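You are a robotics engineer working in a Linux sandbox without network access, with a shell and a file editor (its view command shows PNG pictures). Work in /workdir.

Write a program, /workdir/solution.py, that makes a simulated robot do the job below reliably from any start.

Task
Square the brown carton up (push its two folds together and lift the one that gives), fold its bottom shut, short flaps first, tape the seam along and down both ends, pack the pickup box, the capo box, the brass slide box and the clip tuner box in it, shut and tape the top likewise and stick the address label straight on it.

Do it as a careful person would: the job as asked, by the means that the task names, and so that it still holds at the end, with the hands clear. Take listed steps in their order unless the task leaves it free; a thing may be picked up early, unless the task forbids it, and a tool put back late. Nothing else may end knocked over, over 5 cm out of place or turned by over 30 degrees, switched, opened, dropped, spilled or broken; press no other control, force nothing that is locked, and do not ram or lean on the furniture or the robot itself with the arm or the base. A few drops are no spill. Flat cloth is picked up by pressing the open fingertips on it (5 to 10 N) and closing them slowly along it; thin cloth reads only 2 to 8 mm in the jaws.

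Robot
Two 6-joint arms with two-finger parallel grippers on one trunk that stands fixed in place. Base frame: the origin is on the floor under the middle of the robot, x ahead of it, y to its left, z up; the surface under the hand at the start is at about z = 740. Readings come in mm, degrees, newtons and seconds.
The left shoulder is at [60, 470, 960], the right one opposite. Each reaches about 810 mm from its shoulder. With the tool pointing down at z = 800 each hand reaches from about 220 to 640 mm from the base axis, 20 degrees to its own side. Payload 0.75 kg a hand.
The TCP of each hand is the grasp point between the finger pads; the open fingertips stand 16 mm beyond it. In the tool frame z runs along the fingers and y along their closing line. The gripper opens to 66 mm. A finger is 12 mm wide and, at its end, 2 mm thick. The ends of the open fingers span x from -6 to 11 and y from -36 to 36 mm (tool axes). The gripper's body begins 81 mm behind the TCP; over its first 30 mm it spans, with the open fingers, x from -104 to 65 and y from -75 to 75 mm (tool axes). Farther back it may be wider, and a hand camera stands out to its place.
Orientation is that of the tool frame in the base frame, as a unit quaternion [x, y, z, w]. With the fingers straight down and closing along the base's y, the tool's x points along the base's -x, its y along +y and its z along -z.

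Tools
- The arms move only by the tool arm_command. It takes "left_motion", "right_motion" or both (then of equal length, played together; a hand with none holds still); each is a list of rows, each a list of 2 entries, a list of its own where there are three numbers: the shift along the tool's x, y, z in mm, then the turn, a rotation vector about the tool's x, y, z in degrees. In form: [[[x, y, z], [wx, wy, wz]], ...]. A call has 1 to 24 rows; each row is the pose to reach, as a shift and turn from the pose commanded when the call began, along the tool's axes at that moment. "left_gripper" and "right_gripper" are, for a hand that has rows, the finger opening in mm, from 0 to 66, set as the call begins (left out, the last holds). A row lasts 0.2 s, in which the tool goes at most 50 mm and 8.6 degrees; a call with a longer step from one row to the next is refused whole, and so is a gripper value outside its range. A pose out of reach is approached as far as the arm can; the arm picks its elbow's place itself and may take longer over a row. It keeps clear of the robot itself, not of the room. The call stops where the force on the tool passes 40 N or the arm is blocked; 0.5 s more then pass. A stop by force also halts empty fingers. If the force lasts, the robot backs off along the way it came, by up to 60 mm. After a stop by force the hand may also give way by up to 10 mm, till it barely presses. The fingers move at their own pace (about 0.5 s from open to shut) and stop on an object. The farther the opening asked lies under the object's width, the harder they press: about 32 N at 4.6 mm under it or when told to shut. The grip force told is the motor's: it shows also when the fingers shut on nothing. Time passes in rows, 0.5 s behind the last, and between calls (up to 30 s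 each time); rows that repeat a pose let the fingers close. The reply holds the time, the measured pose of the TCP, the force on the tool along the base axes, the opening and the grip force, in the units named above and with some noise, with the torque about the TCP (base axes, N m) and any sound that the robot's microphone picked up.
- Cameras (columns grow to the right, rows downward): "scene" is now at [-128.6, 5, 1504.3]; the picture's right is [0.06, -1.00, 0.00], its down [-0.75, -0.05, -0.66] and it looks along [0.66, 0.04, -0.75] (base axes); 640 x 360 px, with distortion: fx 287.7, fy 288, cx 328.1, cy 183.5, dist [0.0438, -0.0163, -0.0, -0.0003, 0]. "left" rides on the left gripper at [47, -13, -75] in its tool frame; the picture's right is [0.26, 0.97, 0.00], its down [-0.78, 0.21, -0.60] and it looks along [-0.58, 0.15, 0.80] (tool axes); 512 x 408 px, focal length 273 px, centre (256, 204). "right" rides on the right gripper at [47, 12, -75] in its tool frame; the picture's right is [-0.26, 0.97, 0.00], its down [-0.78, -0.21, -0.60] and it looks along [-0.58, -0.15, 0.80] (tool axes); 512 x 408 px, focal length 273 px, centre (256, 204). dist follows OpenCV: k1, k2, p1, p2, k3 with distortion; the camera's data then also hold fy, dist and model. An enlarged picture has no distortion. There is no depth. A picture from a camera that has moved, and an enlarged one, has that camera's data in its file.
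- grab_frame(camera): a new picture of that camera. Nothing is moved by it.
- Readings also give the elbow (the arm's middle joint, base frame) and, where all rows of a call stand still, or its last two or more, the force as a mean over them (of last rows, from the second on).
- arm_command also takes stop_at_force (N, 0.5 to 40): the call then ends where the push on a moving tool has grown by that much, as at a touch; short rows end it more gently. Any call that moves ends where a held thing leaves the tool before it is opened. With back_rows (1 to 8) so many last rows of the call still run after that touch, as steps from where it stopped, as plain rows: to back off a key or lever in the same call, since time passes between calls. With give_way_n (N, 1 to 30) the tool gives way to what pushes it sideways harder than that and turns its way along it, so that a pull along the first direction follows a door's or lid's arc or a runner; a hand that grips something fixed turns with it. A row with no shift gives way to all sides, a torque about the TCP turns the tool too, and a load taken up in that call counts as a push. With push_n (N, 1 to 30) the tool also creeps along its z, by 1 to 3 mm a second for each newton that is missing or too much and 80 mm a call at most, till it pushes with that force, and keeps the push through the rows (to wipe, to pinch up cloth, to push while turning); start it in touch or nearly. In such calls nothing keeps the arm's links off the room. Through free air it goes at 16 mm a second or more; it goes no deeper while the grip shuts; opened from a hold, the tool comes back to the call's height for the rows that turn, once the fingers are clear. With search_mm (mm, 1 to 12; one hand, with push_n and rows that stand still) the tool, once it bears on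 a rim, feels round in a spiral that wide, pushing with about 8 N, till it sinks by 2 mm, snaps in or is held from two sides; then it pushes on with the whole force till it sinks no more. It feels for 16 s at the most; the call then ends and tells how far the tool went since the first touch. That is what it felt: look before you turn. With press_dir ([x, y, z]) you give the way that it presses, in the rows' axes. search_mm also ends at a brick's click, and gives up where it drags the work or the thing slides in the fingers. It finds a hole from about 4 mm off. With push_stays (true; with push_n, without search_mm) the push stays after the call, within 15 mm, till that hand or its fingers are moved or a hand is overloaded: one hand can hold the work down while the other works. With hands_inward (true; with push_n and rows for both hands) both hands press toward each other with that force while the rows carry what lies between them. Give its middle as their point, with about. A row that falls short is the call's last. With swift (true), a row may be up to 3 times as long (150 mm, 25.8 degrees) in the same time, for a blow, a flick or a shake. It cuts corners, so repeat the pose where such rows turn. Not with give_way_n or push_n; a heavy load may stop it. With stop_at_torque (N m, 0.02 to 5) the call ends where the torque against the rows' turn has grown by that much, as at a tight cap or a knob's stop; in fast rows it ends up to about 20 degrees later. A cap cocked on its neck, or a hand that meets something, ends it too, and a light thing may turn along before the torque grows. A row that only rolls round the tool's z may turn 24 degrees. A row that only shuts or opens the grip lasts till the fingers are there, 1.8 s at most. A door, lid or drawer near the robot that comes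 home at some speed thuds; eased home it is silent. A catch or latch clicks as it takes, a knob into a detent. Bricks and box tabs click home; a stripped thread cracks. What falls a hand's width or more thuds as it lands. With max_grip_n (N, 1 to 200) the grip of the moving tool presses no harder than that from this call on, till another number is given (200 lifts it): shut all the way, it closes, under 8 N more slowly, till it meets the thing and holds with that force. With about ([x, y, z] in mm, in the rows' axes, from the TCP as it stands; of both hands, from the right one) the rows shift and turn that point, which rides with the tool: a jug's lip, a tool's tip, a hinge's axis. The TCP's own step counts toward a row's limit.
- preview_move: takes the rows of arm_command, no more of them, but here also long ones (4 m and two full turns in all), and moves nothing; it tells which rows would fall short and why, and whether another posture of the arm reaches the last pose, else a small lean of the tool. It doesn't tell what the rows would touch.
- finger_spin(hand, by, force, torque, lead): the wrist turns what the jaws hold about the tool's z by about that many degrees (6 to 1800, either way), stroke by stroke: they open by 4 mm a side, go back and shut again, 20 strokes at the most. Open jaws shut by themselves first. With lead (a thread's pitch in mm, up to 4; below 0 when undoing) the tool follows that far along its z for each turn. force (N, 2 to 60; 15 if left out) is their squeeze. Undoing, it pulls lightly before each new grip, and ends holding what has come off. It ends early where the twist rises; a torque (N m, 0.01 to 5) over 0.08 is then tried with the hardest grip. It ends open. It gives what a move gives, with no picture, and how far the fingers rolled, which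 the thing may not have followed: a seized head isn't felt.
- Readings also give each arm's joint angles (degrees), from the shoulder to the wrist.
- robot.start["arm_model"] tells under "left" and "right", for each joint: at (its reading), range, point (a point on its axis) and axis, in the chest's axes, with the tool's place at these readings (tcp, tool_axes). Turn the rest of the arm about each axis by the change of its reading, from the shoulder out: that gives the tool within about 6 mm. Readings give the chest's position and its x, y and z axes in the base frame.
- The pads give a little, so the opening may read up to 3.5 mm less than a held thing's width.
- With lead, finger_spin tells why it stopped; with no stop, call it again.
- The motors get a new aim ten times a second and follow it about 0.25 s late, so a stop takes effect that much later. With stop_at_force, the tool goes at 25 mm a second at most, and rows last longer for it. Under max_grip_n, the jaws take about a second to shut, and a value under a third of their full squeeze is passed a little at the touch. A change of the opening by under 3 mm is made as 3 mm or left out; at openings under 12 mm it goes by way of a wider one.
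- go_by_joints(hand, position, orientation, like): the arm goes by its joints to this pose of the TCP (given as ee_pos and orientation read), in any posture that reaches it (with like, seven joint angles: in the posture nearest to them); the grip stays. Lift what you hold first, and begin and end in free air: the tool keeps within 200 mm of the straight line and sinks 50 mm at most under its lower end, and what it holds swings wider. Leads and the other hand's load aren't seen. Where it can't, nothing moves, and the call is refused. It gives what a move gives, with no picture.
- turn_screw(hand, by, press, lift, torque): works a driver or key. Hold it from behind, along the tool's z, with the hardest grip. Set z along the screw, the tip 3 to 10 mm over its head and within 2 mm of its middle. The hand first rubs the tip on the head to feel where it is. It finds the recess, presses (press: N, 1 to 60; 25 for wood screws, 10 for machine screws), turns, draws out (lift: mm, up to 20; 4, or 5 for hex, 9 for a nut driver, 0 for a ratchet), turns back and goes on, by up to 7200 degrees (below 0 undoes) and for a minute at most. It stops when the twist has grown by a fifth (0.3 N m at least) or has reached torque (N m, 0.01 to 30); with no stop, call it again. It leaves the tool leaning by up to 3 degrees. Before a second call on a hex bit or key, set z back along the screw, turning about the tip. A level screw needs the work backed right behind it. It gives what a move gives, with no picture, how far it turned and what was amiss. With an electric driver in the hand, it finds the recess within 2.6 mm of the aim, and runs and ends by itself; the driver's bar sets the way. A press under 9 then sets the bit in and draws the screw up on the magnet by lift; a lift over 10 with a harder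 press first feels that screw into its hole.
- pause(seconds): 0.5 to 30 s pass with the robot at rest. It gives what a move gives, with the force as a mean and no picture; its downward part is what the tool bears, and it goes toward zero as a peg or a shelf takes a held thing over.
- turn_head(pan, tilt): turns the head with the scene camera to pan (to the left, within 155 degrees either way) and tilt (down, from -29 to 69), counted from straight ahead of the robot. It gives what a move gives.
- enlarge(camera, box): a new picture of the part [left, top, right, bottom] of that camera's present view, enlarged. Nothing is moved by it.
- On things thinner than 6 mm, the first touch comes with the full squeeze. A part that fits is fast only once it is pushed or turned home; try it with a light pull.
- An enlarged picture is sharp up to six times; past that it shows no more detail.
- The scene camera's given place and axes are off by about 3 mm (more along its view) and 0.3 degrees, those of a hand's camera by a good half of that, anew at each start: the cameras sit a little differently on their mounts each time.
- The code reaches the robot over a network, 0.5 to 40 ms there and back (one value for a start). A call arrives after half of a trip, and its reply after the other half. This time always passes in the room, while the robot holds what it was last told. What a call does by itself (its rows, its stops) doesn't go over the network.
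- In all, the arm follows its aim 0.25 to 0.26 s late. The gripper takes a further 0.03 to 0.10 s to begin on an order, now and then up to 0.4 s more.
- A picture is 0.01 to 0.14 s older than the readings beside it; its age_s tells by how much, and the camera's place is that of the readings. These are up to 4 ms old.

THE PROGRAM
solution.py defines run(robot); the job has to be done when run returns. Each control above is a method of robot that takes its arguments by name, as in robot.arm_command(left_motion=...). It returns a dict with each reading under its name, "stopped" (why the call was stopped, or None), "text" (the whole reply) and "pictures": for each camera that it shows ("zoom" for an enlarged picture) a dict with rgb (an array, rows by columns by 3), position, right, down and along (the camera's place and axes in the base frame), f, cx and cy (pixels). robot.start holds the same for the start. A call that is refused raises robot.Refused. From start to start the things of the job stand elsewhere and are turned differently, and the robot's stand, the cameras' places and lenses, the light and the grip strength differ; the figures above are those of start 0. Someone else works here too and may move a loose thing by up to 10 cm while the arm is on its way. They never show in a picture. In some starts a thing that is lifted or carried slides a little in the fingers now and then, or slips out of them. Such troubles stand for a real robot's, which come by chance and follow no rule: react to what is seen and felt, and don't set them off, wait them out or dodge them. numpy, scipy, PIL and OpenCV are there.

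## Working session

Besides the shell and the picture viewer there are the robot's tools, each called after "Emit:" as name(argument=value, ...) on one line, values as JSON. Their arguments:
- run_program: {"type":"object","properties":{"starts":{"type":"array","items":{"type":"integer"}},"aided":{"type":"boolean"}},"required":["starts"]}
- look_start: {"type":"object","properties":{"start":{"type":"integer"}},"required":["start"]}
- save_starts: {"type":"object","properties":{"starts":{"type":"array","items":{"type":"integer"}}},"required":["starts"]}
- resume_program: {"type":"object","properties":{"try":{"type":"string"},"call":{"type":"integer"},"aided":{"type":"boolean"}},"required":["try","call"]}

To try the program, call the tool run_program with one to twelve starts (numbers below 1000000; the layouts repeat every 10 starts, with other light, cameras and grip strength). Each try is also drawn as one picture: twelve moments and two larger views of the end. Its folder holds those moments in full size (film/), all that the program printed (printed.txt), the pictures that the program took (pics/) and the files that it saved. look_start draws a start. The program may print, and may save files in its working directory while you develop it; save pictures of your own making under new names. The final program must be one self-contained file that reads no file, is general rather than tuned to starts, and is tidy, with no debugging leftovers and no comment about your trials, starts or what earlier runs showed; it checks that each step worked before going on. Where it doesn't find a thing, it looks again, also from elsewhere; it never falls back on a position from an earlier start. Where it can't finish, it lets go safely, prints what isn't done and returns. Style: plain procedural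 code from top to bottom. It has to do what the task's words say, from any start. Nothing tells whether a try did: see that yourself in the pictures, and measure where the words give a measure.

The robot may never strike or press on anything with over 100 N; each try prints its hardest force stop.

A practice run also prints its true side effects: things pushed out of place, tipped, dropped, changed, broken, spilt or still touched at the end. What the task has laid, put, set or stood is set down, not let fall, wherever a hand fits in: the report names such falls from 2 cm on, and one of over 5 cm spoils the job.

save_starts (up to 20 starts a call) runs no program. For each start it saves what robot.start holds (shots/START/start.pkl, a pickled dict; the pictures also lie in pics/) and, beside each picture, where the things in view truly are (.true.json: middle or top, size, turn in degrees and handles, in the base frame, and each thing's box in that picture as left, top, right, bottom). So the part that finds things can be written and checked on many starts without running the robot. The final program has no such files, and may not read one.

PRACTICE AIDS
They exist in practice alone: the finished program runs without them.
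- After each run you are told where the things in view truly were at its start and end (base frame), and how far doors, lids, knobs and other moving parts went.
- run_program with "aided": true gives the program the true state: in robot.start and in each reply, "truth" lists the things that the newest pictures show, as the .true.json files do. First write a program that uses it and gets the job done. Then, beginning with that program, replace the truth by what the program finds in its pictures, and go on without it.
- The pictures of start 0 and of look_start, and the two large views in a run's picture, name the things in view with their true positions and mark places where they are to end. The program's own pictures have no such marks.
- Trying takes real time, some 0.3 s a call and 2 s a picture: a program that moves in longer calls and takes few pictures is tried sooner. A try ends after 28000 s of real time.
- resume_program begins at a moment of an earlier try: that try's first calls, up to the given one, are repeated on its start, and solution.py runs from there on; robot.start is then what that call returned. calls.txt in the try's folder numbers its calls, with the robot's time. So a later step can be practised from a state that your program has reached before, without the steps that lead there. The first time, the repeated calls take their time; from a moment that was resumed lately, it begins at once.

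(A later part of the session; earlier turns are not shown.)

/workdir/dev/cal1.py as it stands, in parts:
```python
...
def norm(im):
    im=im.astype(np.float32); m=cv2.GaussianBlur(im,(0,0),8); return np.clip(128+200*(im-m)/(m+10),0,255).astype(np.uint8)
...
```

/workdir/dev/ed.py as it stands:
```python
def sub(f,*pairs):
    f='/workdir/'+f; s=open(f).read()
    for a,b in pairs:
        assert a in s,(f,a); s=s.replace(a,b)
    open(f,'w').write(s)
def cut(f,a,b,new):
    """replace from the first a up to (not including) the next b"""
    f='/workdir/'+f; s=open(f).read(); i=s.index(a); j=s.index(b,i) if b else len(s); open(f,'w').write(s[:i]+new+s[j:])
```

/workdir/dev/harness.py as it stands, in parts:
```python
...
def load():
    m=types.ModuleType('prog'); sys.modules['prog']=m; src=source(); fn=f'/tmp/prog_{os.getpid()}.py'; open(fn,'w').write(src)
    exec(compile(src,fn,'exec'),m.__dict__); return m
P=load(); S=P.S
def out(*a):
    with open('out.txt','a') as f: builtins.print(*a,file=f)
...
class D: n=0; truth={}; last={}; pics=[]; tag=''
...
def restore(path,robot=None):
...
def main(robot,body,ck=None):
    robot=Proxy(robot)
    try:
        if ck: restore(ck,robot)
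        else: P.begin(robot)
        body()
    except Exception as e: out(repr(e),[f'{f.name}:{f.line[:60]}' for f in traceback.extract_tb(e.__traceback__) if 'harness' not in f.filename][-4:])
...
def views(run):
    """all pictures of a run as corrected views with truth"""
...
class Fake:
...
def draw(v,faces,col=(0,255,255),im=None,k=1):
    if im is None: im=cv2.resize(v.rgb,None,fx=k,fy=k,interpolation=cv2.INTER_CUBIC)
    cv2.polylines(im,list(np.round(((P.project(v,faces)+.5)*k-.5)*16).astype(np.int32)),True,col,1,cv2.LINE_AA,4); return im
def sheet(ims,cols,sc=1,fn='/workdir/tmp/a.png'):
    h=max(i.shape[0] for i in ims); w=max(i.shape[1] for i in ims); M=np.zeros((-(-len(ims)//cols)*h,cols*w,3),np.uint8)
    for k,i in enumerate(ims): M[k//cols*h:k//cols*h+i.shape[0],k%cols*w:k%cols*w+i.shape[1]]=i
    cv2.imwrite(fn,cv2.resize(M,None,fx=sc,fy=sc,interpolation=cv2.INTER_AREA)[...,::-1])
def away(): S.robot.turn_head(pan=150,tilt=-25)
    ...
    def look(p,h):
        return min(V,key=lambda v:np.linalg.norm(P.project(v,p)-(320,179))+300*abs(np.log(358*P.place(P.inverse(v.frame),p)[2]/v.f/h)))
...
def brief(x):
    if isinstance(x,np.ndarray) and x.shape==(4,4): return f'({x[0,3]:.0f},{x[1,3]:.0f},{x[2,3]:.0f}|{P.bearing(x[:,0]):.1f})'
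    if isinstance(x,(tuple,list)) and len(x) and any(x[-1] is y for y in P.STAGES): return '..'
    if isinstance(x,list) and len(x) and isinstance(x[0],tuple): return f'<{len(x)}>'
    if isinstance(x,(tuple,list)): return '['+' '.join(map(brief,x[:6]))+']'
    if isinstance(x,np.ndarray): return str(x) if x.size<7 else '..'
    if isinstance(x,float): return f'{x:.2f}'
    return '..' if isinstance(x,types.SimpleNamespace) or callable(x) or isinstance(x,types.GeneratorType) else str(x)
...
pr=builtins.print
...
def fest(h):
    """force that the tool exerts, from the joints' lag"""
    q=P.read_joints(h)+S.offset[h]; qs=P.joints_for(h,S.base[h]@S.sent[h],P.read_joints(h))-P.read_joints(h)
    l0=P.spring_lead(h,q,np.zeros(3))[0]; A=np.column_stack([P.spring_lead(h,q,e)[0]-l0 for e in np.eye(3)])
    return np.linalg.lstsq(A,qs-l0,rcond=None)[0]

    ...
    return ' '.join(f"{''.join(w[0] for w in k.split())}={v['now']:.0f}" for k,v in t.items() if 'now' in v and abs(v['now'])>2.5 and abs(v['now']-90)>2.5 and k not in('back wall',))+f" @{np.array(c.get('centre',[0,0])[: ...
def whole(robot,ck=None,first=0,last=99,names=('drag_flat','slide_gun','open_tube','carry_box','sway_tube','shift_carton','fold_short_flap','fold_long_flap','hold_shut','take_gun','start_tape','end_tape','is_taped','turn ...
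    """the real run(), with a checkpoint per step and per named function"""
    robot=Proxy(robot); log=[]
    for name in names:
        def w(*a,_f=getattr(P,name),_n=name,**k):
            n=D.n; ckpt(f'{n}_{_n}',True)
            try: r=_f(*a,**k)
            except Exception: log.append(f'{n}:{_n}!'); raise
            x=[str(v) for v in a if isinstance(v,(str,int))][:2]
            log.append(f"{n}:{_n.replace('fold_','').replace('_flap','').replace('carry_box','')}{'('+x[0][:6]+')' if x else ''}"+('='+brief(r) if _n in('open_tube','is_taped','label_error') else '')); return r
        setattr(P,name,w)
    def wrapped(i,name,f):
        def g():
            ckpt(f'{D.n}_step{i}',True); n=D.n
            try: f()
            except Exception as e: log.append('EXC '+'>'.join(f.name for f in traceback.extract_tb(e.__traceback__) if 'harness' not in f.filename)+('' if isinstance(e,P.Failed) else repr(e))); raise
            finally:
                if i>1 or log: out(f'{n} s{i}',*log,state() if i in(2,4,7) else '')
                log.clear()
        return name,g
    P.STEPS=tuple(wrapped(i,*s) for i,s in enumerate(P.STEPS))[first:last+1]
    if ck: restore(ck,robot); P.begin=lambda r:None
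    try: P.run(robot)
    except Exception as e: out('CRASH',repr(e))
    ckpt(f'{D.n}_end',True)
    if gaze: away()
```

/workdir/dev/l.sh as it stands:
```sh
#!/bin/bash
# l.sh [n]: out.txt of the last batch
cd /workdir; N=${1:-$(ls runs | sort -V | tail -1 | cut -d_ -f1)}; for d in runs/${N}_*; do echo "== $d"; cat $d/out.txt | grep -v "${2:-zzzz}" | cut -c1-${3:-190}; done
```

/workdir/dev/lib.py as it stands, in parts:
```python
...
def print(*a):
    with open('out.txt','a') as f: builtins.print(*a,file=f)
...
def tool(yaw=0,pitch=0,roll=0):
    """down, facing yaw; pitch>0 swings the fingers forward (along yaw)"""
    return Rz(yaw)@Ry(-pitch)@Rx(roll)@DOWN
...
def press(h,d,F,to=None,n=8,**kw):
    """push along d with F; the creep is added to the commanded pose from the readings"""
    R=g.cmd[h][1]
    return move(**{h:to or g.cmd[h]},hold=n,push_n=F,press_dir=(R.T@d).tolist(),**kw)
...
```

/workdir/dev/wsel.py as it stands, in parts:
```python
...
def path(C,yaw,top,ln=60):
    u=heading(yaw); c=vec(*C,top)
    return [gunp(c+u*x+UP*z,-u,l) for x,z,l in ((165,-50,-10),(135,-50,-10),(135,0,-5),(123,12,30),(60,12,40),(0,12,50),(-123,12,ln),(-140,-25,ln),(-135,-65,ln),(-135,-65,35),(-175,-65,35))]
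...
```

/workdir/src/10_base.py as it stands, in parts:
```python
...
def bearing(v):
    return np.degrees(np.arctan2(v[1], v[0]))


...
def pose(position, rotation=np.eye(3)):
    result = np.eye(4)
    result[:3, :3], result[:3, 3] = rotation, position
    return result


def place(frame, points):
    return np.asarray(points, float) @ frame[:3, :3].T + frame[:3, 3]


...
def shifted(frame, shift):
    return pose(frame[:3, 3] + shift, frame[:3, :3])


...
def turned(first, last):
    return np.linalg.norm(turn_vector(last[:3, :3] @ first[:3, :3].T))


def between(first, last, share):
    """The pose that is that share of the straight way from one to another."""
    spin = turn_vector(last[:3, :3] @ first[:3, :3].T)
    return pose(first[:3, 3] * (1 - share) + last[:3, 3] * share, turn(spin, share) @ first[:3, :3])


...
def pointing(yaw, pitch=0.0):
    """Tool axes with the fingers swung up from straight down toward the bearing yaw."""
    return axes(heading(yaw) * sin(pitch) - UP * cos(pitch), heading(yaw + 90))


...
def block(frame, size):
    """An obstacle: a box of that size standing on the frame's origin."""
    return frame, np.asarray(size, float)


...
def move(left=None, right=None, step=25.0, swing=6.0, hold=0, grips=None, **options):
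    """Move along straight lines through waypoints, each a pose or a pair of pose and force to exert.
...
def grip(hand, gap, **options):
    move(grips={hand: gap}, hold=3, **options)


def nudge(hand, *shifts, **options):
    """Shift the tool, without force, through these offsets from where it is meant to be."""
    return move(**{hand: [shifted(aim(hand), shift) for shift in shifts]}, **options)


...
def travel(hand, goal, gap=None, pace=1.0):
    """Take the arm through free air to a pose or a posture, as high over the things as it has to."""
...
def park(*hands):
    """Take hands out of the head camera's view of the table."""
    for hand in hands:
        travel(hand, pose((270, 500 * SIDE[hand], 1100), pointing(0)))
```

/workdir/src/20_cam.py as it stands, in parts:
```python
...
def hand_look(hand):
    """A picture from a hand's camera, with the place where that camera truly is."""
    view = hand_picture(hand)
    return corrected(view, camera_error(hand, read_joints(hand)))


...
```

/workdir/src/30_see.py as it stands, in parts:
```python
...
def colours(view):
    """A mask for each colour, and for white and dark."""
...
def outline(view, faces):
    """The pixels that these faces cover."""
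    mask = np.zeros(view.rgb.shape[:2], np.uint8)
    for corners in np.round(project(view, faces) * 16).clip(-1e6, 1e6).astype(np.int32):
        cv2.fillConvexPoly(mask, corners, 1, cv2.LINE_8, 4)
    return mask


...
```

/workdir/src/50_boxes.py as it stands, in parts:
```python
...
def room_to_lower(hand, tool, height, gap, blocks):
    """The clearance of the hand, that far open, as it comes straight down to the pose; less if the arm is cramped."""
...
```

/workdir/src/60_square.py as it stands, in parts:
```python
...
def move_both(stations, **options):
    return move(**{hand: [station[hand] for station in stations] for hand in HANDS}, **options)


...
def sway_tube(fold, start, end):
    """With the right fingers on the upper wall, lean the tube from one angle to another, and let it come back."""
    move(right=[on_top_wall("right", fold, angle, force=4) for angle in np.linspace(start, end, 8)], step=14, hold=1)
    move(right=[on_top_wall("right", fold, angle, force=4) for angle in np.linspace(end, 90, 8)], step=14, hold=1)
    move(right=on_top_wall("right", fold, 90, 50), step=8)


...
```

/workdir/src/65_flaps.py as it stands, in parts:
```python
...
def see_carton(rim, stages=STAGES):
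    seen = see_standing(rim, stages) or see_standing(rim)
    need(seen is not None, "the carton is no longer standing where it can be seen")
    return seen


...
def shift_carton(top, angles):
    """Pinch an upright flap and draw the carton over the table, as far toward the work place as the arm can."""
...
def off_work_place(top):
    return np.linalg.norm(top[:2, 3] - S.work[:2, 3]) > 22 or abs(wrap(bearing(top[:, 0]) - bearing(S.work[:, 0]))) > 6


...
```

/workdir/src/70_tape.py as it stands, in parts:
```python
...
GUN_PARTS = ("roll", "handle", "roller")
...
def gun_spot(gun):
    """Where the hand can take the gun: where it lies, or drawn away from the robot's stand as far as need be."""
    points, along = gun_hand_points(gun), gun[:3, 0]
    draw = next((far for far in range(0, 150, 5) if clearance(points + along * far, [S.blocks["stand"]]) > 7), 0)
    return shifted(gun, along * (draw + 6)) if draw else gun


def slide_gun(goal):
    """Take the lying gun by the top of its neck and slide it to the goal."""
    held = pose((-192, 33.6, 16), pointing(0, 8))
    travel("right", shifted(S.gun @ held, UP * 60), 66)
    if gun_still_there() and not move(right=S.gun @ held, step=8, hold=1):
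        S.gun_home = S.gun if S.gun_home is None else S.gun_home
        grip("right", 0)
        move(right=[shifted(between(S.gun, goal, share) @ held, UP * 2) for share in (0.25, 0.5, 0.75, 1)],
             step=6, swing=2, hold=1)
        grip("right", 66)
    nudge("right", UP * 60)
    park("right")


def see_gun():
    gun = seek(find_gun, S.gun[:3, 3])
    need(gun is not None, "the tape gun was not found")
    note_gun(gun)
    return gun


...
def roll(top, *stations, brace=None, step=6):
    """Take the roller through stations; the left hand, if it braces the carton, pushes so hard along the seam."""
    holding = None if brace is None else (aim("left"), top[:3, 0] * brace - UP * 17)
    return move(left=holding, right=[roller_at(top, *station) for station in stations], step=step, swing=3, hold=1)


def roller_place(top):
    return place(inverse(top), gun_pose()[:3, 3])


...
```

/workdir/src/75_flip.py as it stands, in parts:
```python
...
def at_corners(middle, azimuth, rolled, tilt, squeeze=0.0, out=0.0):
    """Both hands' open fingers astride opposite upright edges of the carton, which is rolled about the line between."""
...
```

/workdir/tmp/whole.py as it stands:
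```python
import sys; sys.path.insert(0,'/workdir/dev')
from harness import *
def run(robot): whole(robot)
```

```bash
cd /workdir; python - <<'E'
import sys; sys.path.insert(0,'dev')
from ed import *
cut('src/70_tape.py','def slide_gun','def see_gun','''def slide_gun(goal):
    """Take the lying gun by the top of its handle and slide it to the goal."""
    way = [between(S.gun, goal, share) for share in np.linspace(0, 1, 5)]
    fixed = [item for name, item in S.blocks.items() if name not in (*GUN_PARTS, *BOXES)]
    grips = [pose((along, 33.6, 16), pointing(yaw, pitch))
             for along in (-192, -230, -270) for pitch in (8, -8, 25, -25, 40, -40) for yaw in (0, 180)]
    held = max(grips, key=lambda held: min(6, *(room_to_lower("right", gun @ held, 60, 66, fixed) for gun in way)))
    travel("right", shifted(S.gun @ held, UP * 60), 66)
    view = look(place(S.gun, ROLL_AT), 520)
    bare = cv2.mean(colours(view)["table"].astype(np.float32), outline(view, place(S.gun, np.vstack([ROLL, HANDLE]))))
    if bare[0] < 0.15 and not move(right=S.gun @ held, step=8, hold=1):
        S.gun_home = S.gun if S.gun_home is None else S.gun_home
        grip("right", 0)
        move(right=[shifted(gun @ held, UP * 2) for gun in way[1:]], step=6, swing=2, hold=1)
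        grip("right", 66)
    nudge("right", UP * 60)
    park("right")


''')
E
cat > tmp/t2.py <<'E'
import sys; sys.path.insert(0,'/workdir/dev')
from harness import *
from prog import *
import glob
ims=[]
for f in sorted(glob.glob('runs/11[79]_*/ck_*slide_gun.pkl')):
    r=f.split('/')[1]; n=int(f.split('ck_')[1].split('_')[0])
    if r.startswith('117') and r[-3:] in('201','207') and n>330: continue
    restore(f[5:]); goal=gun_spot(S.gun if S.gun_home is None else S.gun_home)
    way = [between(S.gun, goal, share) for share in np.linspace(0, 1, 5)]
    fixed = [item for name, item in S.blocks.items() if name not in (*GUN_PARTS, *BOXES)]
    G=[(along,pitch,yaw) for along in (-192, -230, -270) for pitch in (8, -8, 25, -25, 40, -40) for yaw in (0, 180)]
    sc=lambda g:min(6, *(room_to_lower("right", gun @ pose((g[0], 33.6, 16), pointing(g[2], g[1])), 60, 66, fixed) for gun in way))
    g=max(G,key=sc)
    v=[v for v in views(r) if v.n>n and v.kind=='zoom'][0]
    bare = cv2.mean(colours(v)["table"].astype(np.float32), outline(v, place(S.gun, np.vstack([ROLL, HANDLE]))))
    pr(r,n,brief(S.gun),brief(goal),g,round(sc(g),1),round(bare[0],2))
    if r[-3:] in('201','207','204') and len(ims)<5: ims.append(draw(v,place(S.gun,np.vstack([ROLL,HANDLE]))))
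ims+=[v.rgb for v in views('117_start205') if 316<=v.n<=318 or v.kind=='right' and 315<v.n<331]
sheet(ims,4,.55)
E
python tmp/t2.py
```

```text
117_start200 243 (669,-525,769|8.3) (662,-483,769|4.8) (-192, 8, 0) 6 0.0
117_start201 321 (418,-465,769|-62.1) (551,-445,769|-7.1) (-192, 8, 0) 6 0.0
117_start201 326 (417,-465,769|-62.2) (551,-445,769|-7.1) (-192, 8, 0) 6 0.0
117_start202 288 (547,-573,769|-41.6) (669,-550,769|-3.4) (-192, 8, 0) 6 0.01
117_start204 306 (532,-345,769|-97.9) (649,-392,769|22.2) (-192, 40, 180) 3.8 0.0
117_start204 357 (534,-346,769|-97.0) (649,-392,769|22.2) (-192, 40, 180) 3.8 0.0Traceback (most recent call last):
  File "/workdir/tmp/t2.py", line 15, in <module>
    v=[v for v in views(r) if v.n>n and v.kind=='zoom'][0]
      ~~~~~~~~~~~~~~~~~~~~~~~~~~~~~~~~~~~~~~~~~~~~~~~~~^^^
IndexError: list index out of range
```

View /workdir/tmp/a.png

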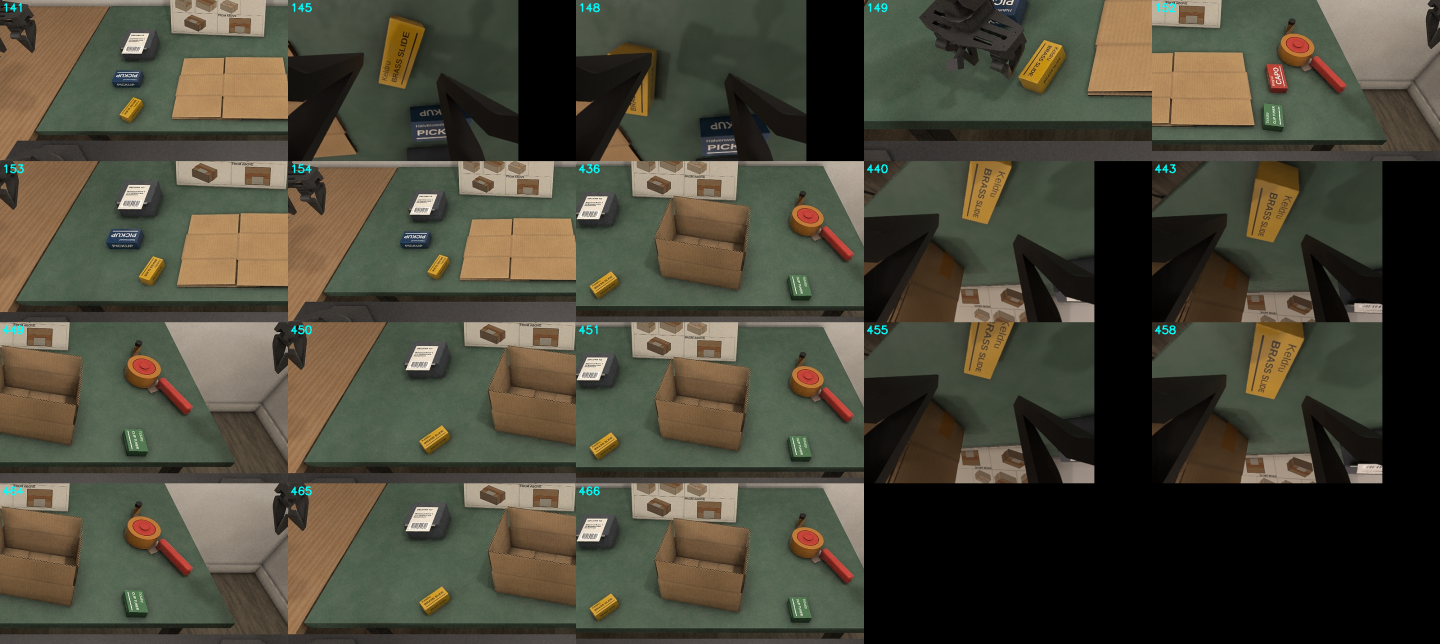

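```bash
cd /workdir; sed -i "s/if r.startswith('117') and r\[-3:\] in('201','207') and n>330: continue/if r.startswith('117') and (n>322 or r[-3:] in ('200','202')): continue/" tmp/t2.py; python tmp/t2.py
```

```text
117_start201 321 (418,-465,769|-62.1) (551,-445,769|-7.1) (-192, 8, 0) 6 0.0
117_start204 306 (532,-345,769|-97.9) (649,-392,769|22.2) (-192, 40, 180) 3.8 0.0
117_start207 320 (467,-455,769|-47.6) (564,-382,769|9.4) (-192, 8, 0) 6 0.0
119_start315 342 (664,-406,769|3.9) (659,-386,769|9.7) (-192, 8, 0) 6 0.0
119_start318 316 (513,-382,769|9.8) (543,-376,769|9.8) (-192, 8, 0) 6 0.0
119_start318 368 (548,-374,769|9.4) (543,-376,769|9.8) (-192, 8, 0) 6 0.0
119_start318 577 (512,-382,769|9.6) (542,-377,769|9.6) (-192, 8, 0) 6 0.0
119_start318 630 (547,-375,769|9.6) (542,-377,769|9.6) (-192, 8, 0) 6 0.0
```

View /workdir/tmp/a.png

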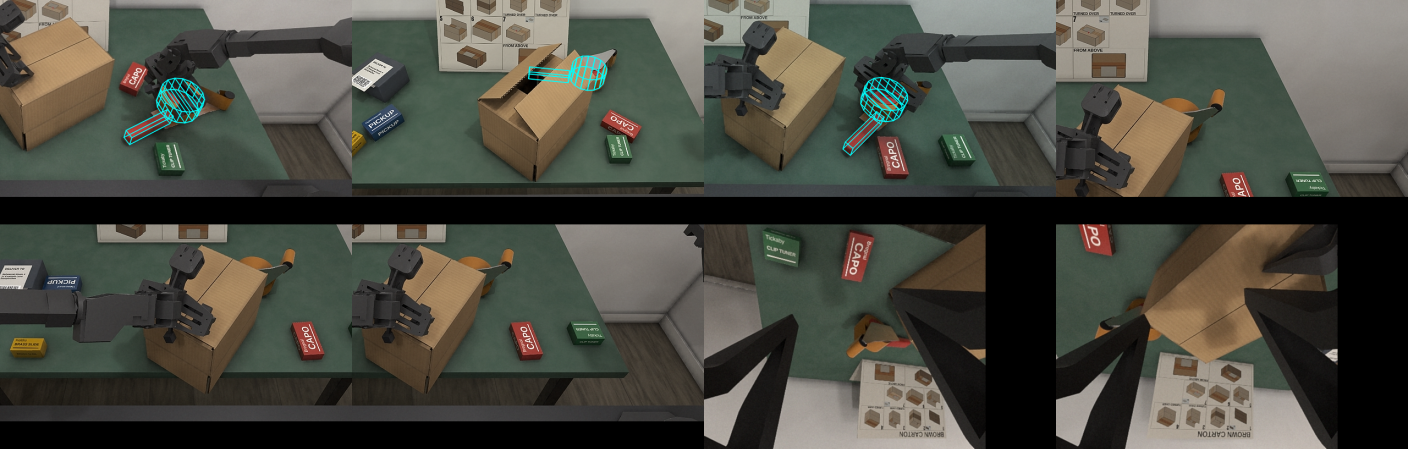

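```bash
cd /workdir; cat > solution.py <<'E'
import sys; sys.path.insert(0,'/workdir/dev')
from harness import *
def run(robot):
    ck='117_start201/ck_310_step4.pkl' if abs(robot.start['time_s']-pickle.load(open('/workdir/runs/117_start201/ck_310_step4.pkl','rb'))['S']['reading']['time_s'])<3 else '117_start207/ck_309_step4.pkl'
    whole(robot,ck=ck,first=4,last=5)
E
python -c "
import pickle
for f in ('117_start201/ck_310_step4.pkl','117_start207/ck_309_step4.pkl'): print(pickle.load(open('runs/'+f,'rb'))['S']['reading']['time_s'])"
```

```text
643.7
600.2
```

Emit:
resume_program(try="117_start201", call=310, aided=true)

```text
start 201: the program ran to its end; ended at 1105 s after 199 calls; force stops 1, the hardest at 40 N; side effects: none; picture: runs/120_start201/film.png
truly, at the start (base frame, mm): pickup box middle [364.0, 333.0, 758.0], turned -177.0 degrees; brown carton inside top [355.0, 149.0, 828.0], turned -119.0 degrees; capo box middle [449.0, -220.0, 753.0], turned 6.0 degrees; brass slide box middle [232.0, 295.0, 757.0], turned -11.0 degrees; clip tuner box middle [233.0, -230.0, 755.0], turned -13.0 degrees; address label middle [399.0, 473.0, 815.0], turned -66.0 degrees; brown carton back wall middle [313.0, -21.0, 752.0], turned to 178.0 degrees (shut 90.0, open 0.0); brown carton back bottom flap middle [230.0, 24.0, 752.0], turned to 0.0 degrees (shut 90.0, open 0.0); brown carton back top flap middle [395.0, -66.0, 752.0], turned to 0.0 degrees (shut 90.0, open 0.0); brown carton front bottom flap middle [312.0, 173.0, 742.0], turned to 0.0 degrees (shut 90.0, open 0.0); brown carton left wall middle [411.0, 159.0, 749.0], turned to 2.0 degrees (shut 90.0, open 0.0); brown carton left bottom flap middle [332.0, 202.0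, 749.0], turned to 0.0 degrees (shut 90.0, open 0.0); brown carton front top flap middle [477.0, 83.0, 742.0], turned to 0.0 degrees (shut 90.0, open 0.0); label feeder middle [422.0, 483.0, 777.0], turned -66.0 degrees; brown carton left top flap middle [490.0, 116.0, 749.0], turned to 0.0 degrees (shut 90.0, open 0.0)
truly, at the end (base frame, mm): brown carton middle [345.0, -45.0, 876.0], turned -58.0 degrees; pickup box middle [300.0, 355.0, 758.0], turned -46.0 degrees; brown carton inside top [418.0, 1.0, 921.0], turned -58.0 degrees; capo box middle [504.0, -247.0, 753.0], turned -31.0 degrees; clip tuner box middle [215.0, -360.0, 755.0], turned -62.0 degrees; address label middle [399.0, 473.0, 815.0], turned -66.0 degrees; label feeder middle [422.0, 483.0, 777.0], turned -66.0 degrees; red tape gun middle [433.0, -384.0, 769.0], turned -9.0 degrees
truly, parts that move: brown carton back wall turns from 90 (shut) to 0 (open) degrees: 178 at the start, 45 to 178 on the way, 90.3 at the end; brown carton back bottom flap turns from 90 (shut) to 0 (open) degrees: 0 at the start, -1.6 to 90.3 on the way, 90.3 at the end; brown carton back top flap turns from 90 (shut) to 0 (open) degrees: 0 at the start, -2.9 to 5.8 on the way, 1.2 at the end; brown carton front bottom flap turns from 90 (shut) to 0 (open) degrees: 0 at the start, 0 to 90.3 on the way, 90.3 at the end; brown carton left wall turns from 90 (shut) to 0 (open) degrees: 2 at the start, 2 to 135 on the way, 89.7 at the end; brown carton left bottom flap turns from 90 (shut) to 0 (open) degrees: 0 at the start, 0 to 122.4 on the way, 90 at the end; brown carton front top flap turns from 90 (shut) to 0 (open) degrees: 0 at the start, -3.4 to 3.3 on the way, 0.3 at the end; brown carton left top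 flap turns from 90 (shut) to 0 (open) degrees: 0 at the start, 0 to 0 on the way, 0 at the end
```

Emit:
resume_program(try="117_start207", call=309, aided=true)

```text
start 207: the program ran to its end; ended at 848 s after 95 calls; force stops 0; side effects: none; picture: runs/121_start207/film.png
truly, at the start (base frame, mm): brown carton middle [390.0, 135.0, 742.0], turned -90.0 degrees; pickup box middle [314.0, 406.0, 758.0], turned -5.0 degrees; brown carton inside top [345.0, 135.0, 828.0], turned -90.0 degrees; capo box middle [415.0, -218.0, 753.0], turned 2.0 degrees; brass slide box middle [384.0, 296.0, 757.0], turned 150.0 degrees; clip tuner box middle [290.0, -225.0, 755.0], turned 4.0 degrees; address label middle [425.0, 440.0, 815.0], turned -90.0 degrees; brown carton back bottom flap middle [296.0, -35.0, 752.0], turned to 0.0 degrees (shut 90.0, open 0.0); label feeder middle [451.0, 440.0, 777.0], turned -90.0 degrees; brown carton back wall middle [390.0, -35.0, 752.0], turned to 178.0 degrees (shut 90.0, open 0.0); brown carton front bottom flap middle [296.0, 135.0, 742.0], turned to 0.0 degrees (shut 90.0, open 0.0); brown carton left bottom flap middle [300.0, 170.0, 749.0], turned to 0.0 degrees (shut 90.0, open 0.0); brown carton left wall middle [390.0, 170.0, 749.0], turned to 2.0 degrees (shut 90.0, open 0.0); brown carton back top flap middle [484.0, -35.0, 752.0], turned to 0.0 degrees (shut 90.0, open 0.0); brown carton left top flap middle [480.0, 170.0, 749.0], turned to 0.0 degrees (shut 90.0, open 0.0); brown carton front top flap middle [484.0, 135.0, 742.0], turned to 0.0 degrees (shut 90.0, open 0.0)
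truly, at the end (base frame, mm): brown carton middle [488.0, -11.0, 792.0], turned -101.0 degrees; pickup box middle [293.0, 444.0, 758.0], turned 1.0 degrees; capo box middle [286.0, -427.0, 753.0], turned 9.0 degrees; brass slide box middle [437.0, 326.0, 757.0], turned 90.0 degrees; clip tuner box middle [300.0, -479.0, 755.0], turned 4.0 degrees; address label middle [425.0, 440.0, 815.0], turned -90.0 degrees; label feeder middle [451.0, 440.0, 777.0], turned -90.0 degrees; red tape gun middle [417.0, -350.0, 769.0], turned 9.0 degrees
truly, parts that move: brown carton back bottom flap turns from 90 (shut) to 0 (open) degrees: 0 at the start, -2.2 to 90.3 on the way, 90.1 at the end; brown carton back wall turns from 90 (shut) to 0 (open) degrees: 178 at the start, 45 to 178 on the way, 90.6 at the end; brown carton front bottom flap turns from 90 (shut) to 0 (open) degrees: 0 at the start, 0 to 90.3 on the way, 90.1 at the end; brown carton left bottom flap turns from 90 (shut) to 0 (open) degrees: 0 at the start, 0 to 117.8 on the way, 89.8 at the end; brown carton left wall turns from 90 (shut) to 0 (open) degrees: 2 at the start, 2 to 135 on the way, 89.4 at the end; brown carton back top flap turns from 90 (shut) to 0 (open) degrees: 0 at the start, -4.4 to 3.2 on the way, 0.7 at the end; brown carton left top flap turns from 90 (shut) to 0 (open) degrees: 0 at the start, 0 to 0 on the way, 0 at the end; brown carton front top flap turns from 90 (shut) to 0 (open) degrees: 0 at the start, -1.6 to 3.3 on the way, 0.5 at the end
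```

```bash
cd /workdir; dev/l.sh 120 zzzz 300; dev/l.sh 121 zzzz 300
```

```text
== runs/120_start201
310 s4 313:hold_shut 321:slide_gun 320:take_gun 345:start_tape 353:end_tape! EXC <lambda>>seal>tape_seam>end_tape>move>need  @[351 -54] -58.0
Trouble in the step 'shut and tape its bottom': the left hand cannot reach far enough.
367 s4 370:hold_shut 377:take_gun 392:start_tape 400:end_tape! EXC <lambda>>seal>tape_seam>end_tape>move>need  @[351 -54] -58.0
Trouble in the step 'shut and tape its bottom': the left hand cannot reach far enough.
414 s4 417:hold_shut 424:take_gun 439:start_tape 447:end_tape! EXC <lambda>>seal>tape_seam>end_tape>move>need  @[349 -51] -58.0
Trouble in the step 'shut and tape its bottom': the left hand cannot reach far enough.
461 s4 464:hold_shut 471:take_gun 486:start_tape 494:end_tape! EXC <lambda>>seal>tape_seam>end_tape>move>need  @[345 -45] -58.0
Trouble in the step 'shut and tape its bottom': the left hand cannot reach far enough.
Not done: shut and tape its bottom; turn it over.
== runs/121_start207
309 s4 312:hold_shut 320:slide_gun 319:take_gun 344:start_tape 352:end_tape 374:is_taped=True  @[ 343 -133] -37.0
382 s5 386:turn_over 
Done: the carton is packed, taped and labelled.
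```

```bash
cd /workdir; cat src/65_flaps.py; sed -n 60,150p src/45_carton.py
```

```text
# ---------------------------------------------------------------- folding the flaps

def see_carton(rim, stages=STAGES):
    seen = see_standing(rim, stages) or see_standing(rim)
    need(seen is not None, "the carton is no longer standing where it can be seen")
    return seen


def at(frame, tool, force=np.zeros(3)):
    """A waypoint that is given in a frame of the carton."""
    return frame @ tool, frame[:3, :3] @ force


def folded(flap, angle):
    """The direction from a flap's hinge to its edge."""
    return UP * cos(angle) + INWARD[flap] * sin(angle)


def short_flap_ramp(flap, angle):
    """Shut fingers whose sloping side bears on a short flap's edge, so that pressing down folds it in."""
    lean = np.interp(angle, (40, 100), (48, 0))
    side = max(angle, lean + 22)
    rotation = axes(Y * 0.45 - folded(flap, lean) * 0.89, folded(flap, lean + 90) * -INWARD[flap][0])
    hinge = vec(0, 25, -4) - INWARD[flap] * 119
    return tip_at(hinge + FLAP * folded(flap, angle) - 28 * folded(flap, side) - 3 * folded(flap, side + 90), rotation)


def fold_short_flap(top, flap, start, end):
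    first = short_flap_ramp(flap, start)
    travel("right", top @ shifted(first, vec(0, -40, 70)), 0)
    move(right=[top @ shifted(first, UP * z) for z in (25, 8)], step=15)
    stopped = move(right=[at(top, short_flap_ramp(flap, angle), INWARD[flap] * 1.5 - UP * 4)
                          for angle in range(start, end + 1, 5)], step=8, hold=1)
    nudge("right", UP * 60, UP * 160 - top[:3, 1] * 50, step=20)
    return stopped


def short_flap_hold(height, back=0):
    """Open fingers that hold both short flaps down, clear of the front flap's way."""
    tilt = 32 + height / 12
    rotation = axes(Y * 0.3 - folded(RIGHT, tilt) * 0.954, -folded(RIGHT, tilt + 90))
    rotation = rotation if rotation[1, 0] < 0 else rotation @ turn(UP, 180)
    return tip_at(vec(58 - back, 54, height - 4) + 34.5 * folded(RIGHT, tilt + 90), rotation)


def long_flap_ramp(flap, angle, height=0.0):
    """Shut fingers that lie across a long flap's edge, always with the same spot, so that they do not drag it."""
    rotation = pointing(115, np.interp(angle, (30, 90), (95, 45)))
    edge = vec(72, -WIDTH / 2, height) + FLAP * folded(FRONT, angle)
    return pose(0, turn(UP, 180 * (flap == BACK))) @ pose(edge - rotation @ vec(14, 0, -5), rotation)


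def fold_long_flap(top, flap, start, hold_short):
    """Fold a long flap right down and let it come back; for the first part, hold the short flaps under it."""
    hand = "right" if flap == FRONT else "left"
    travel(hand, top @ long_flap_ramp(flap, start, 45), 0)
    if hold_short:
        travel("left", top @ short_flap_hold(160, 60), 66)
        move(left=[top @ short_flap_hold(*where) for where in ((105, 25), (70, 5), (35, 0))]
             + [at(top, short_flap_hold(0), -UP * 6)], step=10)
    down = [at(top, long_flap_ramp(flap, angle), -UP * (5 + angle / 40)) for angle in [*range(start, 90, 5), 93]]
    first = max(1, (45 - start) // 5)
    stopped = move(**{hand: [top @ long_flap_ramp(flap, start, 8)] + down[:first]}, step=8, hold=1)
    if hold_short:
        move(left=[top @ short_flap_hold(*where) for where in ((50, 0), (110, 25), (170, 120))], step=20)
    if not stopped and lag(hand)[2] < 14:
        back = [at(top, long_flap_ramp(flap, angle), UP * (40 - angle) / 12) for angle in range(85, 39, -5)]
        move(**{hand: down[first:] + down[-1:] + back}, step=8)
    nudge(hand, UP * 60, UP * 70 - top[:3, :3] @ INWARD[flap] * 70)


def on_flap(flap, angle, along):
    """The point of a long flap that a fingertip follows as it presses the flap down."""
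    return X * along - INWARD[flap] * WIDTH / 2 + 58 * folded(flap, angle) + 2 * folded(flap, angle - 90)


def seam_hold(angle, height=0.0):
    """Open fingers with one tip on the back flap; when that is down, the other is on the front flap."""
    return tip_at(on_flap(BACK, angle, -60) + vec(0, -28, height), pointing(0, 45))


def hold_shut(top):
    """Press both long flaps down, and leave the left hand on them."""
    front = {angle: tip_at(on_flap(FRONT, angle, 60), pointing(115, 42)) for angle in range(30, 91, 10)}
    travel("right", top @ shifted(front[30], vec(0, -15, 55)), 0)
    travel("left", top @ seam_hold(30, 55), 56)
    move(right=[at(top, front[angle], UP * (30 - angle) / 10) for angle in front], step=8, hold=1)
    move(left=[at(top, seam_hold(angle), UP * (30 - angle) / 7) for angle in front], step=8, hold=1)
    move(left=at(top, seam_hold(90), -UP * 11), right=top @ shifted(front[90], vec(0, -10, 50)), step=8)
    S.busy.add("left")
    rim = top[2, 3] - TABLE
    S.blocks["carton"] = block(shifted(top, -UP * rim), (LENGTH + 6, WIDTH + 6, rim + 5))
    park("right")


def shift_carton(top, angles):
    """Pinch an upright flap and draw the carton over the table, as far toward the work place as the arm can."""
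    start, rim, ways = flat_pose(*top[:2, 3], bearing(top[:, 0])), top[2, 3] - TABLE, []
    for flap in [flap for flap in (FRONT, BACK, LEFT, RIGHT) if abs(angles[flap]) < 15]:
        edge = UP * (rim - 2) - INWARD[flap] * (LENGTH, WIDTH, 0) / 2 + (FLAP - 26) * folded(flap, angles[flap])
        for share, hand, end, pitch in product((1, 0.6, 0.3), HANDS, (90, -90), (0, 20, 40)):
            held = tip_at(edge, pointing(bearing(INWARD[flap]) + end, pitch))
            way = [between(start, S.work, t) @ held for t in np.linspace(0, share, 6)]
            way = [shifted(way[0], UP * 55), *way, shifted(way[-1], UP * 55)]
            ways.append((share + min(path_joints(hand, way)[1], 12) / 12, hand, way))
    _, hand, way = max(ways, key=lambda entry: entry[0])
    travel(hand, way[0], 44)
    if not move(**{hand: way[1]}, step=10):
        grip(hand, 0)
        move(**{hand: [shifted(tool, UP * 2) for tool in way[1:-1]]}, step=10, swing=3, hold=1)
        grip(hand, 44)
    nudge(hand, UP * 55)


def off_work_place(top):
    return np.linalg.norm(top[:2, 3] - S.work[:2, 3]) > 22 or abs(wrap(bearing(top[:, 0]) - bearing(S.work[:, 0]))) > 6


def shut_flaps(rim):
    """Fold the short flaps, then the long ones, looking after each one; the left hand ends holding them shut."""
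    for _ in range(14):
        park(*HANDS)
        top, angles = see_carton(rim)
        short = min(RIGHT, LEFT, key=lambda flap: angles[flap] > 45)
        if off_work_place(top) and np.abs(angles).min() < 15:
            shift_carton(top, angles)
        elif angles[short] < 45:
            fold_short_flap(top, short, int(max(angles[short] - 5, 0)), 120 if rim == BOTTOM_UP else 105)
        elif angles[FRONT] < 27:
            fold_long_flap(top, FRONT, int(angles[FRONT]), hold_short=True)
        elif angles[BACK] < 27:
            fold_long_flap(top, BACK, int(angles[BACK]), hold_short=False)
        else:
            hold_shut(top)
            return
    raise Failed("the flaps could not be shut")
    """The pose and shape value for which the carton's outline fits best, or None if it fits badly."""
    weights = carton_evidence(view)

    def faces(values):
        return place(flat_pose(*values[:3]), faces_for(values[3]))

    def merit(values):
        return covered(view, faces(values), weights)

    guesses, rough = sorted(guesses, key=merit), []
    while guesses and len(rough) < 4:
        rough.append(climb(merit, guesses[-1], vec(20, 20, 8, 6), 1))
        guesses = [guess for guess in guesses if abs(guess[2] - guesses[-1][2]) > 20]
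    values, score = climb(merit, max(rough, key=lambda entry: entry[1])[0], vec(8, 8, 4, 6))
    near = cv2.dilate(outline(view, faces(values)), np.ones((61, 61)))
    quality = score / max(np.count_nonzero((weights > 0) & (near > 0)), 0.4 * outline(view, faces(values)).sum(), 1)
    return (flat_pose(*values[:3]), values[3], quality) if quality > 0.9 else None


def carton_spots(view, height):
    return [points.mean(0) for points in blobs(view, carton_evidence(view) > 0, TABLE + height, 20000)[:1]]


def find_tube(view):
    """The left fold of the lying carton, with x toward the right one, and how far it is opened; or None."""
    guesses = [np.r_[on_plane(view, project(view, np.r_[spot, TABLE]), UP * (TABLE + WIDTH / 2 * sin(angle)))[:2]
                     - heading(yaw)[:2] * (LENGTH + WIDTH * cos(angle)) / 2, yaw, angle]
               for spot in carton_spots(view, 0) for yaw in range(-150, -29, 6) for angle in range(2, 120, 11)]
    return fit_carton(view, tube_faces, guesses) if guesses else None


def find_standing(view, rim, flaps):
    """The middle of the standing carton's footprint, with x along the seam, and its skew; or None."""
    guesses = [np.r_[spot + (x, y), yaw, 0] for spot in carton_spots(view, rim / 2 + 30)
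               for yaw in range(-150, 30, 12) for x in (-30, 0, 30) for y in (-20, 0, 20)]
    return fit_carton(view, lambda skew: carton_faces(rim, flaps, skew), guesses) if guesses else None


def hidden(view, points, faces):
    """Which of the points lie behind one of the faces, which are parallelograms."""
    eye = view.frame[:3, 3]
    behind = np.zeros(len(points), bool)
    for a, b, _, d in faces:
        s, t, depth = np.linalg.solve(np.column_stack([b - a, d - a, a - eye]) + 1e-6, (points - eye).T)
        behind |= (depth < -1.01) & (0 < s / -depth) & (s / -depth < 1) & (0 < t / -depth) & (t / -depth < 1)
    return behind


def flap_angles(view, footprint, rim, skew, guess):
    """How far each flap is folded in: so that its free edges show best, and it hides nothing that shows."""
    weights = carton_evidence(view)
    light = np.log(cv2.GaussianBlur(grey(view).astype(np.float32), (0, 0), 0.8) + 20)
    slope = np.hypot(cv2.Sobel(light, -1, 1, 0), cv2.Sobel(light, -1, 0, 1))
    edges = cv2.GaussianBlur(np.minimum(cv2.dilate(slope, np.ones((3, 3))), 0.5), (0, 0), 1.5)

    def contrast(faces, chosen, sides):
        points = np.vstack([np.linspace(faces[chosen, k], faces[chosen, (k + 1) % 4], count).reshape(-1, 3)
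                            for k, count in sides])
        pixels = project(view, points[~hidden(view, points, faces)]).astype(np.float32)
        return cv2.remap(edges, pixels[None], None, cv2.INTER_LINEAR) - 0.25

    def merit(angles):
        faces = place(footprint, carton_faces(rim, angles, skew))
        return (contrast(faces, slice(4, 8), ((1, 8), (2, 20), (3, 8))).sum()
                + contrast(faces, slice(0, 4), ((0, 20), (1, 8))).clip(0).sum() + covered(view, faces, weights) / 250)

    best = guess
    for flap in (FRONT, BACK, LEFT, RIGHT) * 2:
        lowest = 78 if flap in (LEFT, RIGHT) and max(best[FRONT], best[BACK]) > 24 else -20
        best = max((np.where(np.arange(4) == flap, angle, best) for angle in range(lowest, 100, 2)), key=merit)
    return best


def see_standing(rim, stages=STAGES):
    """The standing carton's frame at the height of its hinges and its flaps' angles, or None."""
    view = look(vec(S.work[0, 3], -50, TABLE + rim / 2 + 40), 500)
    fits = [(find_standing(view, rim, flaps), flaps) for flaps in stages]
    found, flaps = max(fits, key=lambda fit: fit[0][2] if fit[0] else 0)
    if found is None:
        return None
    if flaps is not SHUT:
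        flaps = flap_angles(view, found[0], rim, found[1], flaps)
        found = find_standing(view, rim, flaps) or found
    wider = 6 + 2 * max(0, -FLAP * sin(flaps.min()))
    S.blocks["carton"] = block(found[0], (LENGTH + wider, WIDTH + wider, rim + FLAP * cos(flaps.min()) + 3))
    return found[0] @ pose(UP * rim), flaps
```

```bash
cd /workdir; python - <<'E'
import sys; sys.path.insert(0,'dev')
from ed import *
cut('src/65_flaps.py','def off_work_place','def shut_flaps','''def steer_carton(top):
    """Squeeze the carton between two upright edges and slide it to the work place."""
    def astride(share, squeeze=0.0, out=0.0):
        frame = between(top, shifted(S.work, UP * (top[2, 3] - TABLE)), share)
        return at_corners(frame[:3, 3] - UP * 48, bearing(frame[:, 0]) - DIAGONAL, 0, 42, squeeze, out)

    for hand in HANDS:
        travel(hand, astride(0, out=50)[hand][0], 66)
    move_both([astride(0, out=6)] + [astride(share, 8) for share in (0, 0.5, 1)], step=8, swing=3, hold=1)
    move_both([astride(1, out=4), astride(1, out=50)], step=10)
    S.blocks["carton"] = block(S.work, S.blocks["carton"][1])


''')
sub('src/65_flaps.py',('''        if off_work_place(top) and np.abs(angles).min() < 15:
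            shift_carton(top, angles)
''','''        astray = max(np.linalg.norm(top[:2, 3] - S.work[:2, 3]) / 22, turned(top, S.work) / 6)
        if astray > 1 and np.abs(angles).min() < 15:
            shift_carton(top, angles)
        elif astray > 2:
            steer_carton(top)
'''))
sub('dev/harness.py',("'shift_carton',","'shift_carton','steer_carton',"))
E
grep -n off_work_place src/*.py; cat > solution.py <<'E'
import sys; sys.path.insert(0,'/workdir/dev')
from harness import *
def run(robot):
    if robot.start['time_s']<1000: whole(robot,ck='120_start201/ck_367_step4.pkl',first=4,last=5); return
    def body():
        top=P.see_carton(P.UPRIGHT,[P.SHUT])[0]; out(brief(top)); P.steer_carton(top); P.park(*P.HANDS); out(brief(P.see_carton(P.UPRIGHT,[P.SHUT])[0]),brief(S.work)); away()
    main(robot,body,'119_start319/ck_674_step8.pkl')
E
head -3 runs/120_start201/calls.txt; grep -n "^367 " runs/120_start201/calls.txt
```

```text
1 0.8 s go_by_joints
2 1.5 s go_by_joints
3 3.1 s arm_command
367:367 773.4 s arm_command
```

Emit:
resume_program(try="120_start201", call=367, aided=true)

```text
start 201: the program ran to its end; ended at 1031 s after 94 calls; force stops 0; side effects: none; picture: runs/122_start201/film.png
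truly, at the start (base frame, mm): pickup box middle [364.0, 333.0, 758.0], turned -177.0 degrees; brown carton inside top [355.0, 149.0, 828.0], turned -119.0 degrees; capo box middle [449.0, -220.0, 753.0], turned 6.0 degrees; brass slide box middle [232.0, 295.0, 757.0], turned -11.0 degrees; clip tuner box middle [233.0, -230.0, 755.0], turned -13.0 degrees; address label middle [399.0, 473.0, 815.0], turned -66.0 degrees; brown carton back wall middle [313.0, -21.0, 752.0], turned to 178.0 degrees (shut 90.0, open 0.0); brown carton back bottom flap middle [230.0, 24.0, 752.0], turned to 0.0 degrees (shut 90.0, open 0.0); brown carton back top flap middle [395.0, -66.0, 752.0], turned to 0.0 degrees (shut 90.0, open 0.0); brown carton front bottom flap middle [312.0, 173.0, 742.0], turned to 0.0 degrees (shut 90.0, open 0.0); brown carton left wall middle [411.0, 159.0, 749.0], turned to 2.0 degrees (shut 90.0, open 0.0); brown carton left bottom flap middle [332.0, 202.0, 749.0], turned to 0.0 degrees (shut 90.0, open 0.0); brown carton front top flap middle [477.0, 83.0, 742.0], turned to 0.0 degrees (shut 90.0, open 0.0); label feeder middle [422.0, 483.0, 777.0], turned -66.0 degrees; brown carton left top flap middle [490.0, 116.0, 749.0], turned to 0.0 degrees (shut 90.0, open 0.0)
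truly, at the end (base frame, mm): brown carton middle [492.0, -17.0, 792.0], turned -101.0 degrees; pickup box middle [300.0, 355.0, 758.0], turned -46.0 degrees; capo box middle [504.0, -247.0, 753.0], turned -31.0 degrees; brass slide box middle [232.0, 295.0, 757.0], turned -11.0 degrees; clip tuner box middle [215.0, -360.0, 755.0], turned -62.0 degrees; address label middle [399.0, 473.0, 815.0], turned -66.0 degrees; label feeder middle [422.0, 483.0, 777.0], turned -66.0 degrees; red tape gun middle [424.0, -380.0, 769.0], turned -8.0 degrees
truly, parts that move: brown carton back wall turns from 90 (shut) to 0 (open) degrees: 178 at the start, 90.1 to 178 on the way, 92.3 at the end; brown carton back bottom flap turns from 90 (shut) to 0 (open) degrees: 0 at the start, 0 to 90.3 on the way, 90.1 at the end; brown carton back top flap turns from 90 (shut) to 0 (open) degrees: 0 at the start, 0 to 0 on the way, 0 at the end; brown carton front bottom flap turns from 90 (shut) to 0 (open) degrees: 0 at the start, 0 to 90.3 on the way, 90.1 at the end; brown carton left wall turns from 90 (shut) to 0 (open) degrees: 2 at the start, 2 to 89.9 on the way, 87.7 at the end; brown carton left bottom flap turns from 90 (shut) to 0 (open) degrees: 0 at the start, 0 to 90 on the way, 89.9 at the end; brown carton front top flap turns from 90 (shut) to 0 (open) degrees: 0 at the start, -2.7 to 2.2 on the way, 0.2 at the end; brown carton left top flap turns from 90 (shut) to 0 (open) degrees: 0 at the start, 0 to 0 on the way, 0 at the end
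```

Emit:
resume_program(try="119_start319", call=674, aided=true)

```text
start 319: the program ran to its end; ended at 1364 s after 13 calls; force stops 0; side effects: none; picture: runs/123_start319/film.png
truly, at the start (base frame, mm): brown carton middle [427.0, 97.0, 742.0], turned -91.0 degrees; pickup box middle [424.0, 334.0, 758.0], turned 10.0 degrees; brown carton inside top [382.0, 97.0, 828.0], turned -91.0 degrees; capo box middle [505.0, -228.0, 753.0], turned 5.0 degrees; brass slide box middle [318.0, 352.0, 757.0], turned 159.0 degrees; clip tuner box middle [310.0, -243.0, 755.0], turned -8.0 degrees; address label middle [582.0, 398.0, 815.0], turned -91.0 degrees; brown carton back bottom flap middle [331.0, -72.0, 752.0], turned to 0.0 degrees (shut 90.0, open 0.0); brown carton back wall middle [425.0, -73.0, 752.0], turned to 178.0 degrees (shut 90.0, open 0.0); brown carton front bottom flap middle [333.0, 98.0, 742.0], turned to 0.0 degrees (shut 90.0, open 0.0); brown carton left bottom flap middle [337.0, 133.0, 749.0], turned to 0.0 degrees (shut 90.0, open 0.0); brown carton back top flap middle [519.0, -74.0, 752.0], turned to 0.0 degrees (shut 90.0, open 0.0); brown carton left wall middle [427.0, 132.0, 749.0], turned to 2.0 degrees (shut 90.0, open 0.0); brown carton front top flap middle [520.0, 96.0, 742.0], turned to 0.0 degrees (shut 90.0, open 0.0); brown carton left top flap middle [517.0, 131.0, 749.0], turned to 0.0 degrees (shut 90.0, open 0.0); label feeder middle [608.0, 397.0, 777.0], turned -91.0 degrees
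truly, at the end (base frame, mm): brown carton middle [459.0, -2.0, 792.0], turned -36.0 degrees; pickup box middle [363.0, -44.0, 765.0], turned -36.0 degrees; brass slide box middle [377.0, -56.0, 800.0], turned -37.0 degrees; address label middle [582.0, 398.0, 815.0], turned -91.0 degrees
truly, parts that move: brown carton back bottom flap turns from 90 (shut) to 0 (open) degrees: 0 at the start, -1.5 to 90.3 on the way, 90 at the end; brown carton back wall turns from 90 (shut) to 0 (open) degrees: 178 at the start, 45 to 178 on the way, 90.4 at the end; brown carton front bottom flap turns from 90 (shut) to 0 (open) degrees: 0 at the start, 0 to 90.3 on the way, 90 at the end; brown carton left bottom flap turns from 90 (shut) to 0 (open) degrees: 0 at the start, 0 to 118.6 on the way, 89.7 at the end; brown carton back top flap turns from 90 (shut) to 0 (open) degrees: 0 at the start, -2 to 90.3 on the way, 90.1 at the end; brown carton left wall turns from 90 (shut) to 0 (open) degrees: 2 at the start, 2 to 135 on the way, 89.6 at the end; brown carton front top flap turns from 90 (shut) to 0 (open) degrees: 0 at the start, -1.7 to 90.3 on the way, 90.3 at the end; brown carton left top flap turns from 90 (shut) to 0 (open) degrees: 0 at the start, 0 to 104.1 on the way, 90 at the end
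```

```bash
cd /workdir; dev/l.sh 122 zzzz 300; dev/l.sh 123 zzzz 300
```

```text
== runs/122_start201
367 s4 370:steer_carton 380:hold_shut 387:take_gun 402:start_tape 410:end_tape 431:is_taped=True  @[ 357 -152] -32.0
439 s5 443:turn_over 
Done: the carton is packed, taped and labelled.
== runs/123_start319
(412,-79,843|-41.1)
(400,-69,843|-35.7) (405,-72,740|-36.0)
```

```bash
cd /workdir; python - <<'E'
import sys; sys.path.insert(0,'dev')
from ed import *
sub('dev/harness.py',('''    def wrapped(i,name,f):''','''    roll=P.roll
    def wroll(top,*st,**k):
        r=roll(top,*st,**k)
        if len(st)==1 and st[0][0]==P.WALL and len(st[0])==4:
            import json; a=P.roller_place(top)-(P.WALL,0,-P.TAPE_DOWN); log.append(f'press{a} F{fest("right")@top[:3,0]:.1f}')
        return r
    P.roll=wroll
    lb=P.lower_box
    def wlb(hand,tool,h):
        r=lb(hand,tool,h)
        if r>9: log.append(f'LOW{r:.0f} lag{P.lag(hand)}'); D.tag='peek'; P.look(tool[:3,3],350); P.hand_look(hand); D.tag=''
        return r
    P.lower_box=wlb
    def wrapped(i,name,f):'''))
E
cp tmp/whole.py solution.py
cat > dev/s.sh <<'E'
#!/bin/bash
cd /workdir; dev/l.sh "$1" zzzz 420 | grep -v "^[0-9]* s[35] [0-9]*:[a-z_]* *$" | sed -e 's/[0-9]*:short(0) [0-9]*:short(2) [0-9]*:long(3) [0-9]*:long(1) [0-9]*:hold_shut/FOLD/' -e 's/[0-9]*:take_gun \(press[^F]*F[-0-9.]*\) [0-9]*:start_tape [0-9]*:end_tape [0-9]*:is_taped=True/TAPE \1/' -e 's/[0-9]*:sway_tube(146) [0-9]*:sway_tube(145)/SWAY/' -e 's/=\[([0-9,|.-]*) [0-9.]*\]//' -e 's/[0-9]*:(pickup) [0-9]*:(capo) [0-9]*:(brass ) [0-9]*:(clip t)/ALL4/' | grep -v "^Done\|s3 $\|s6 ALL4 $\|s8 [0-9]*:take_label [0-9]*:label_error=[^:]*$"
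E
chmod +x dev/s.sh
```

```text
(no output)
```

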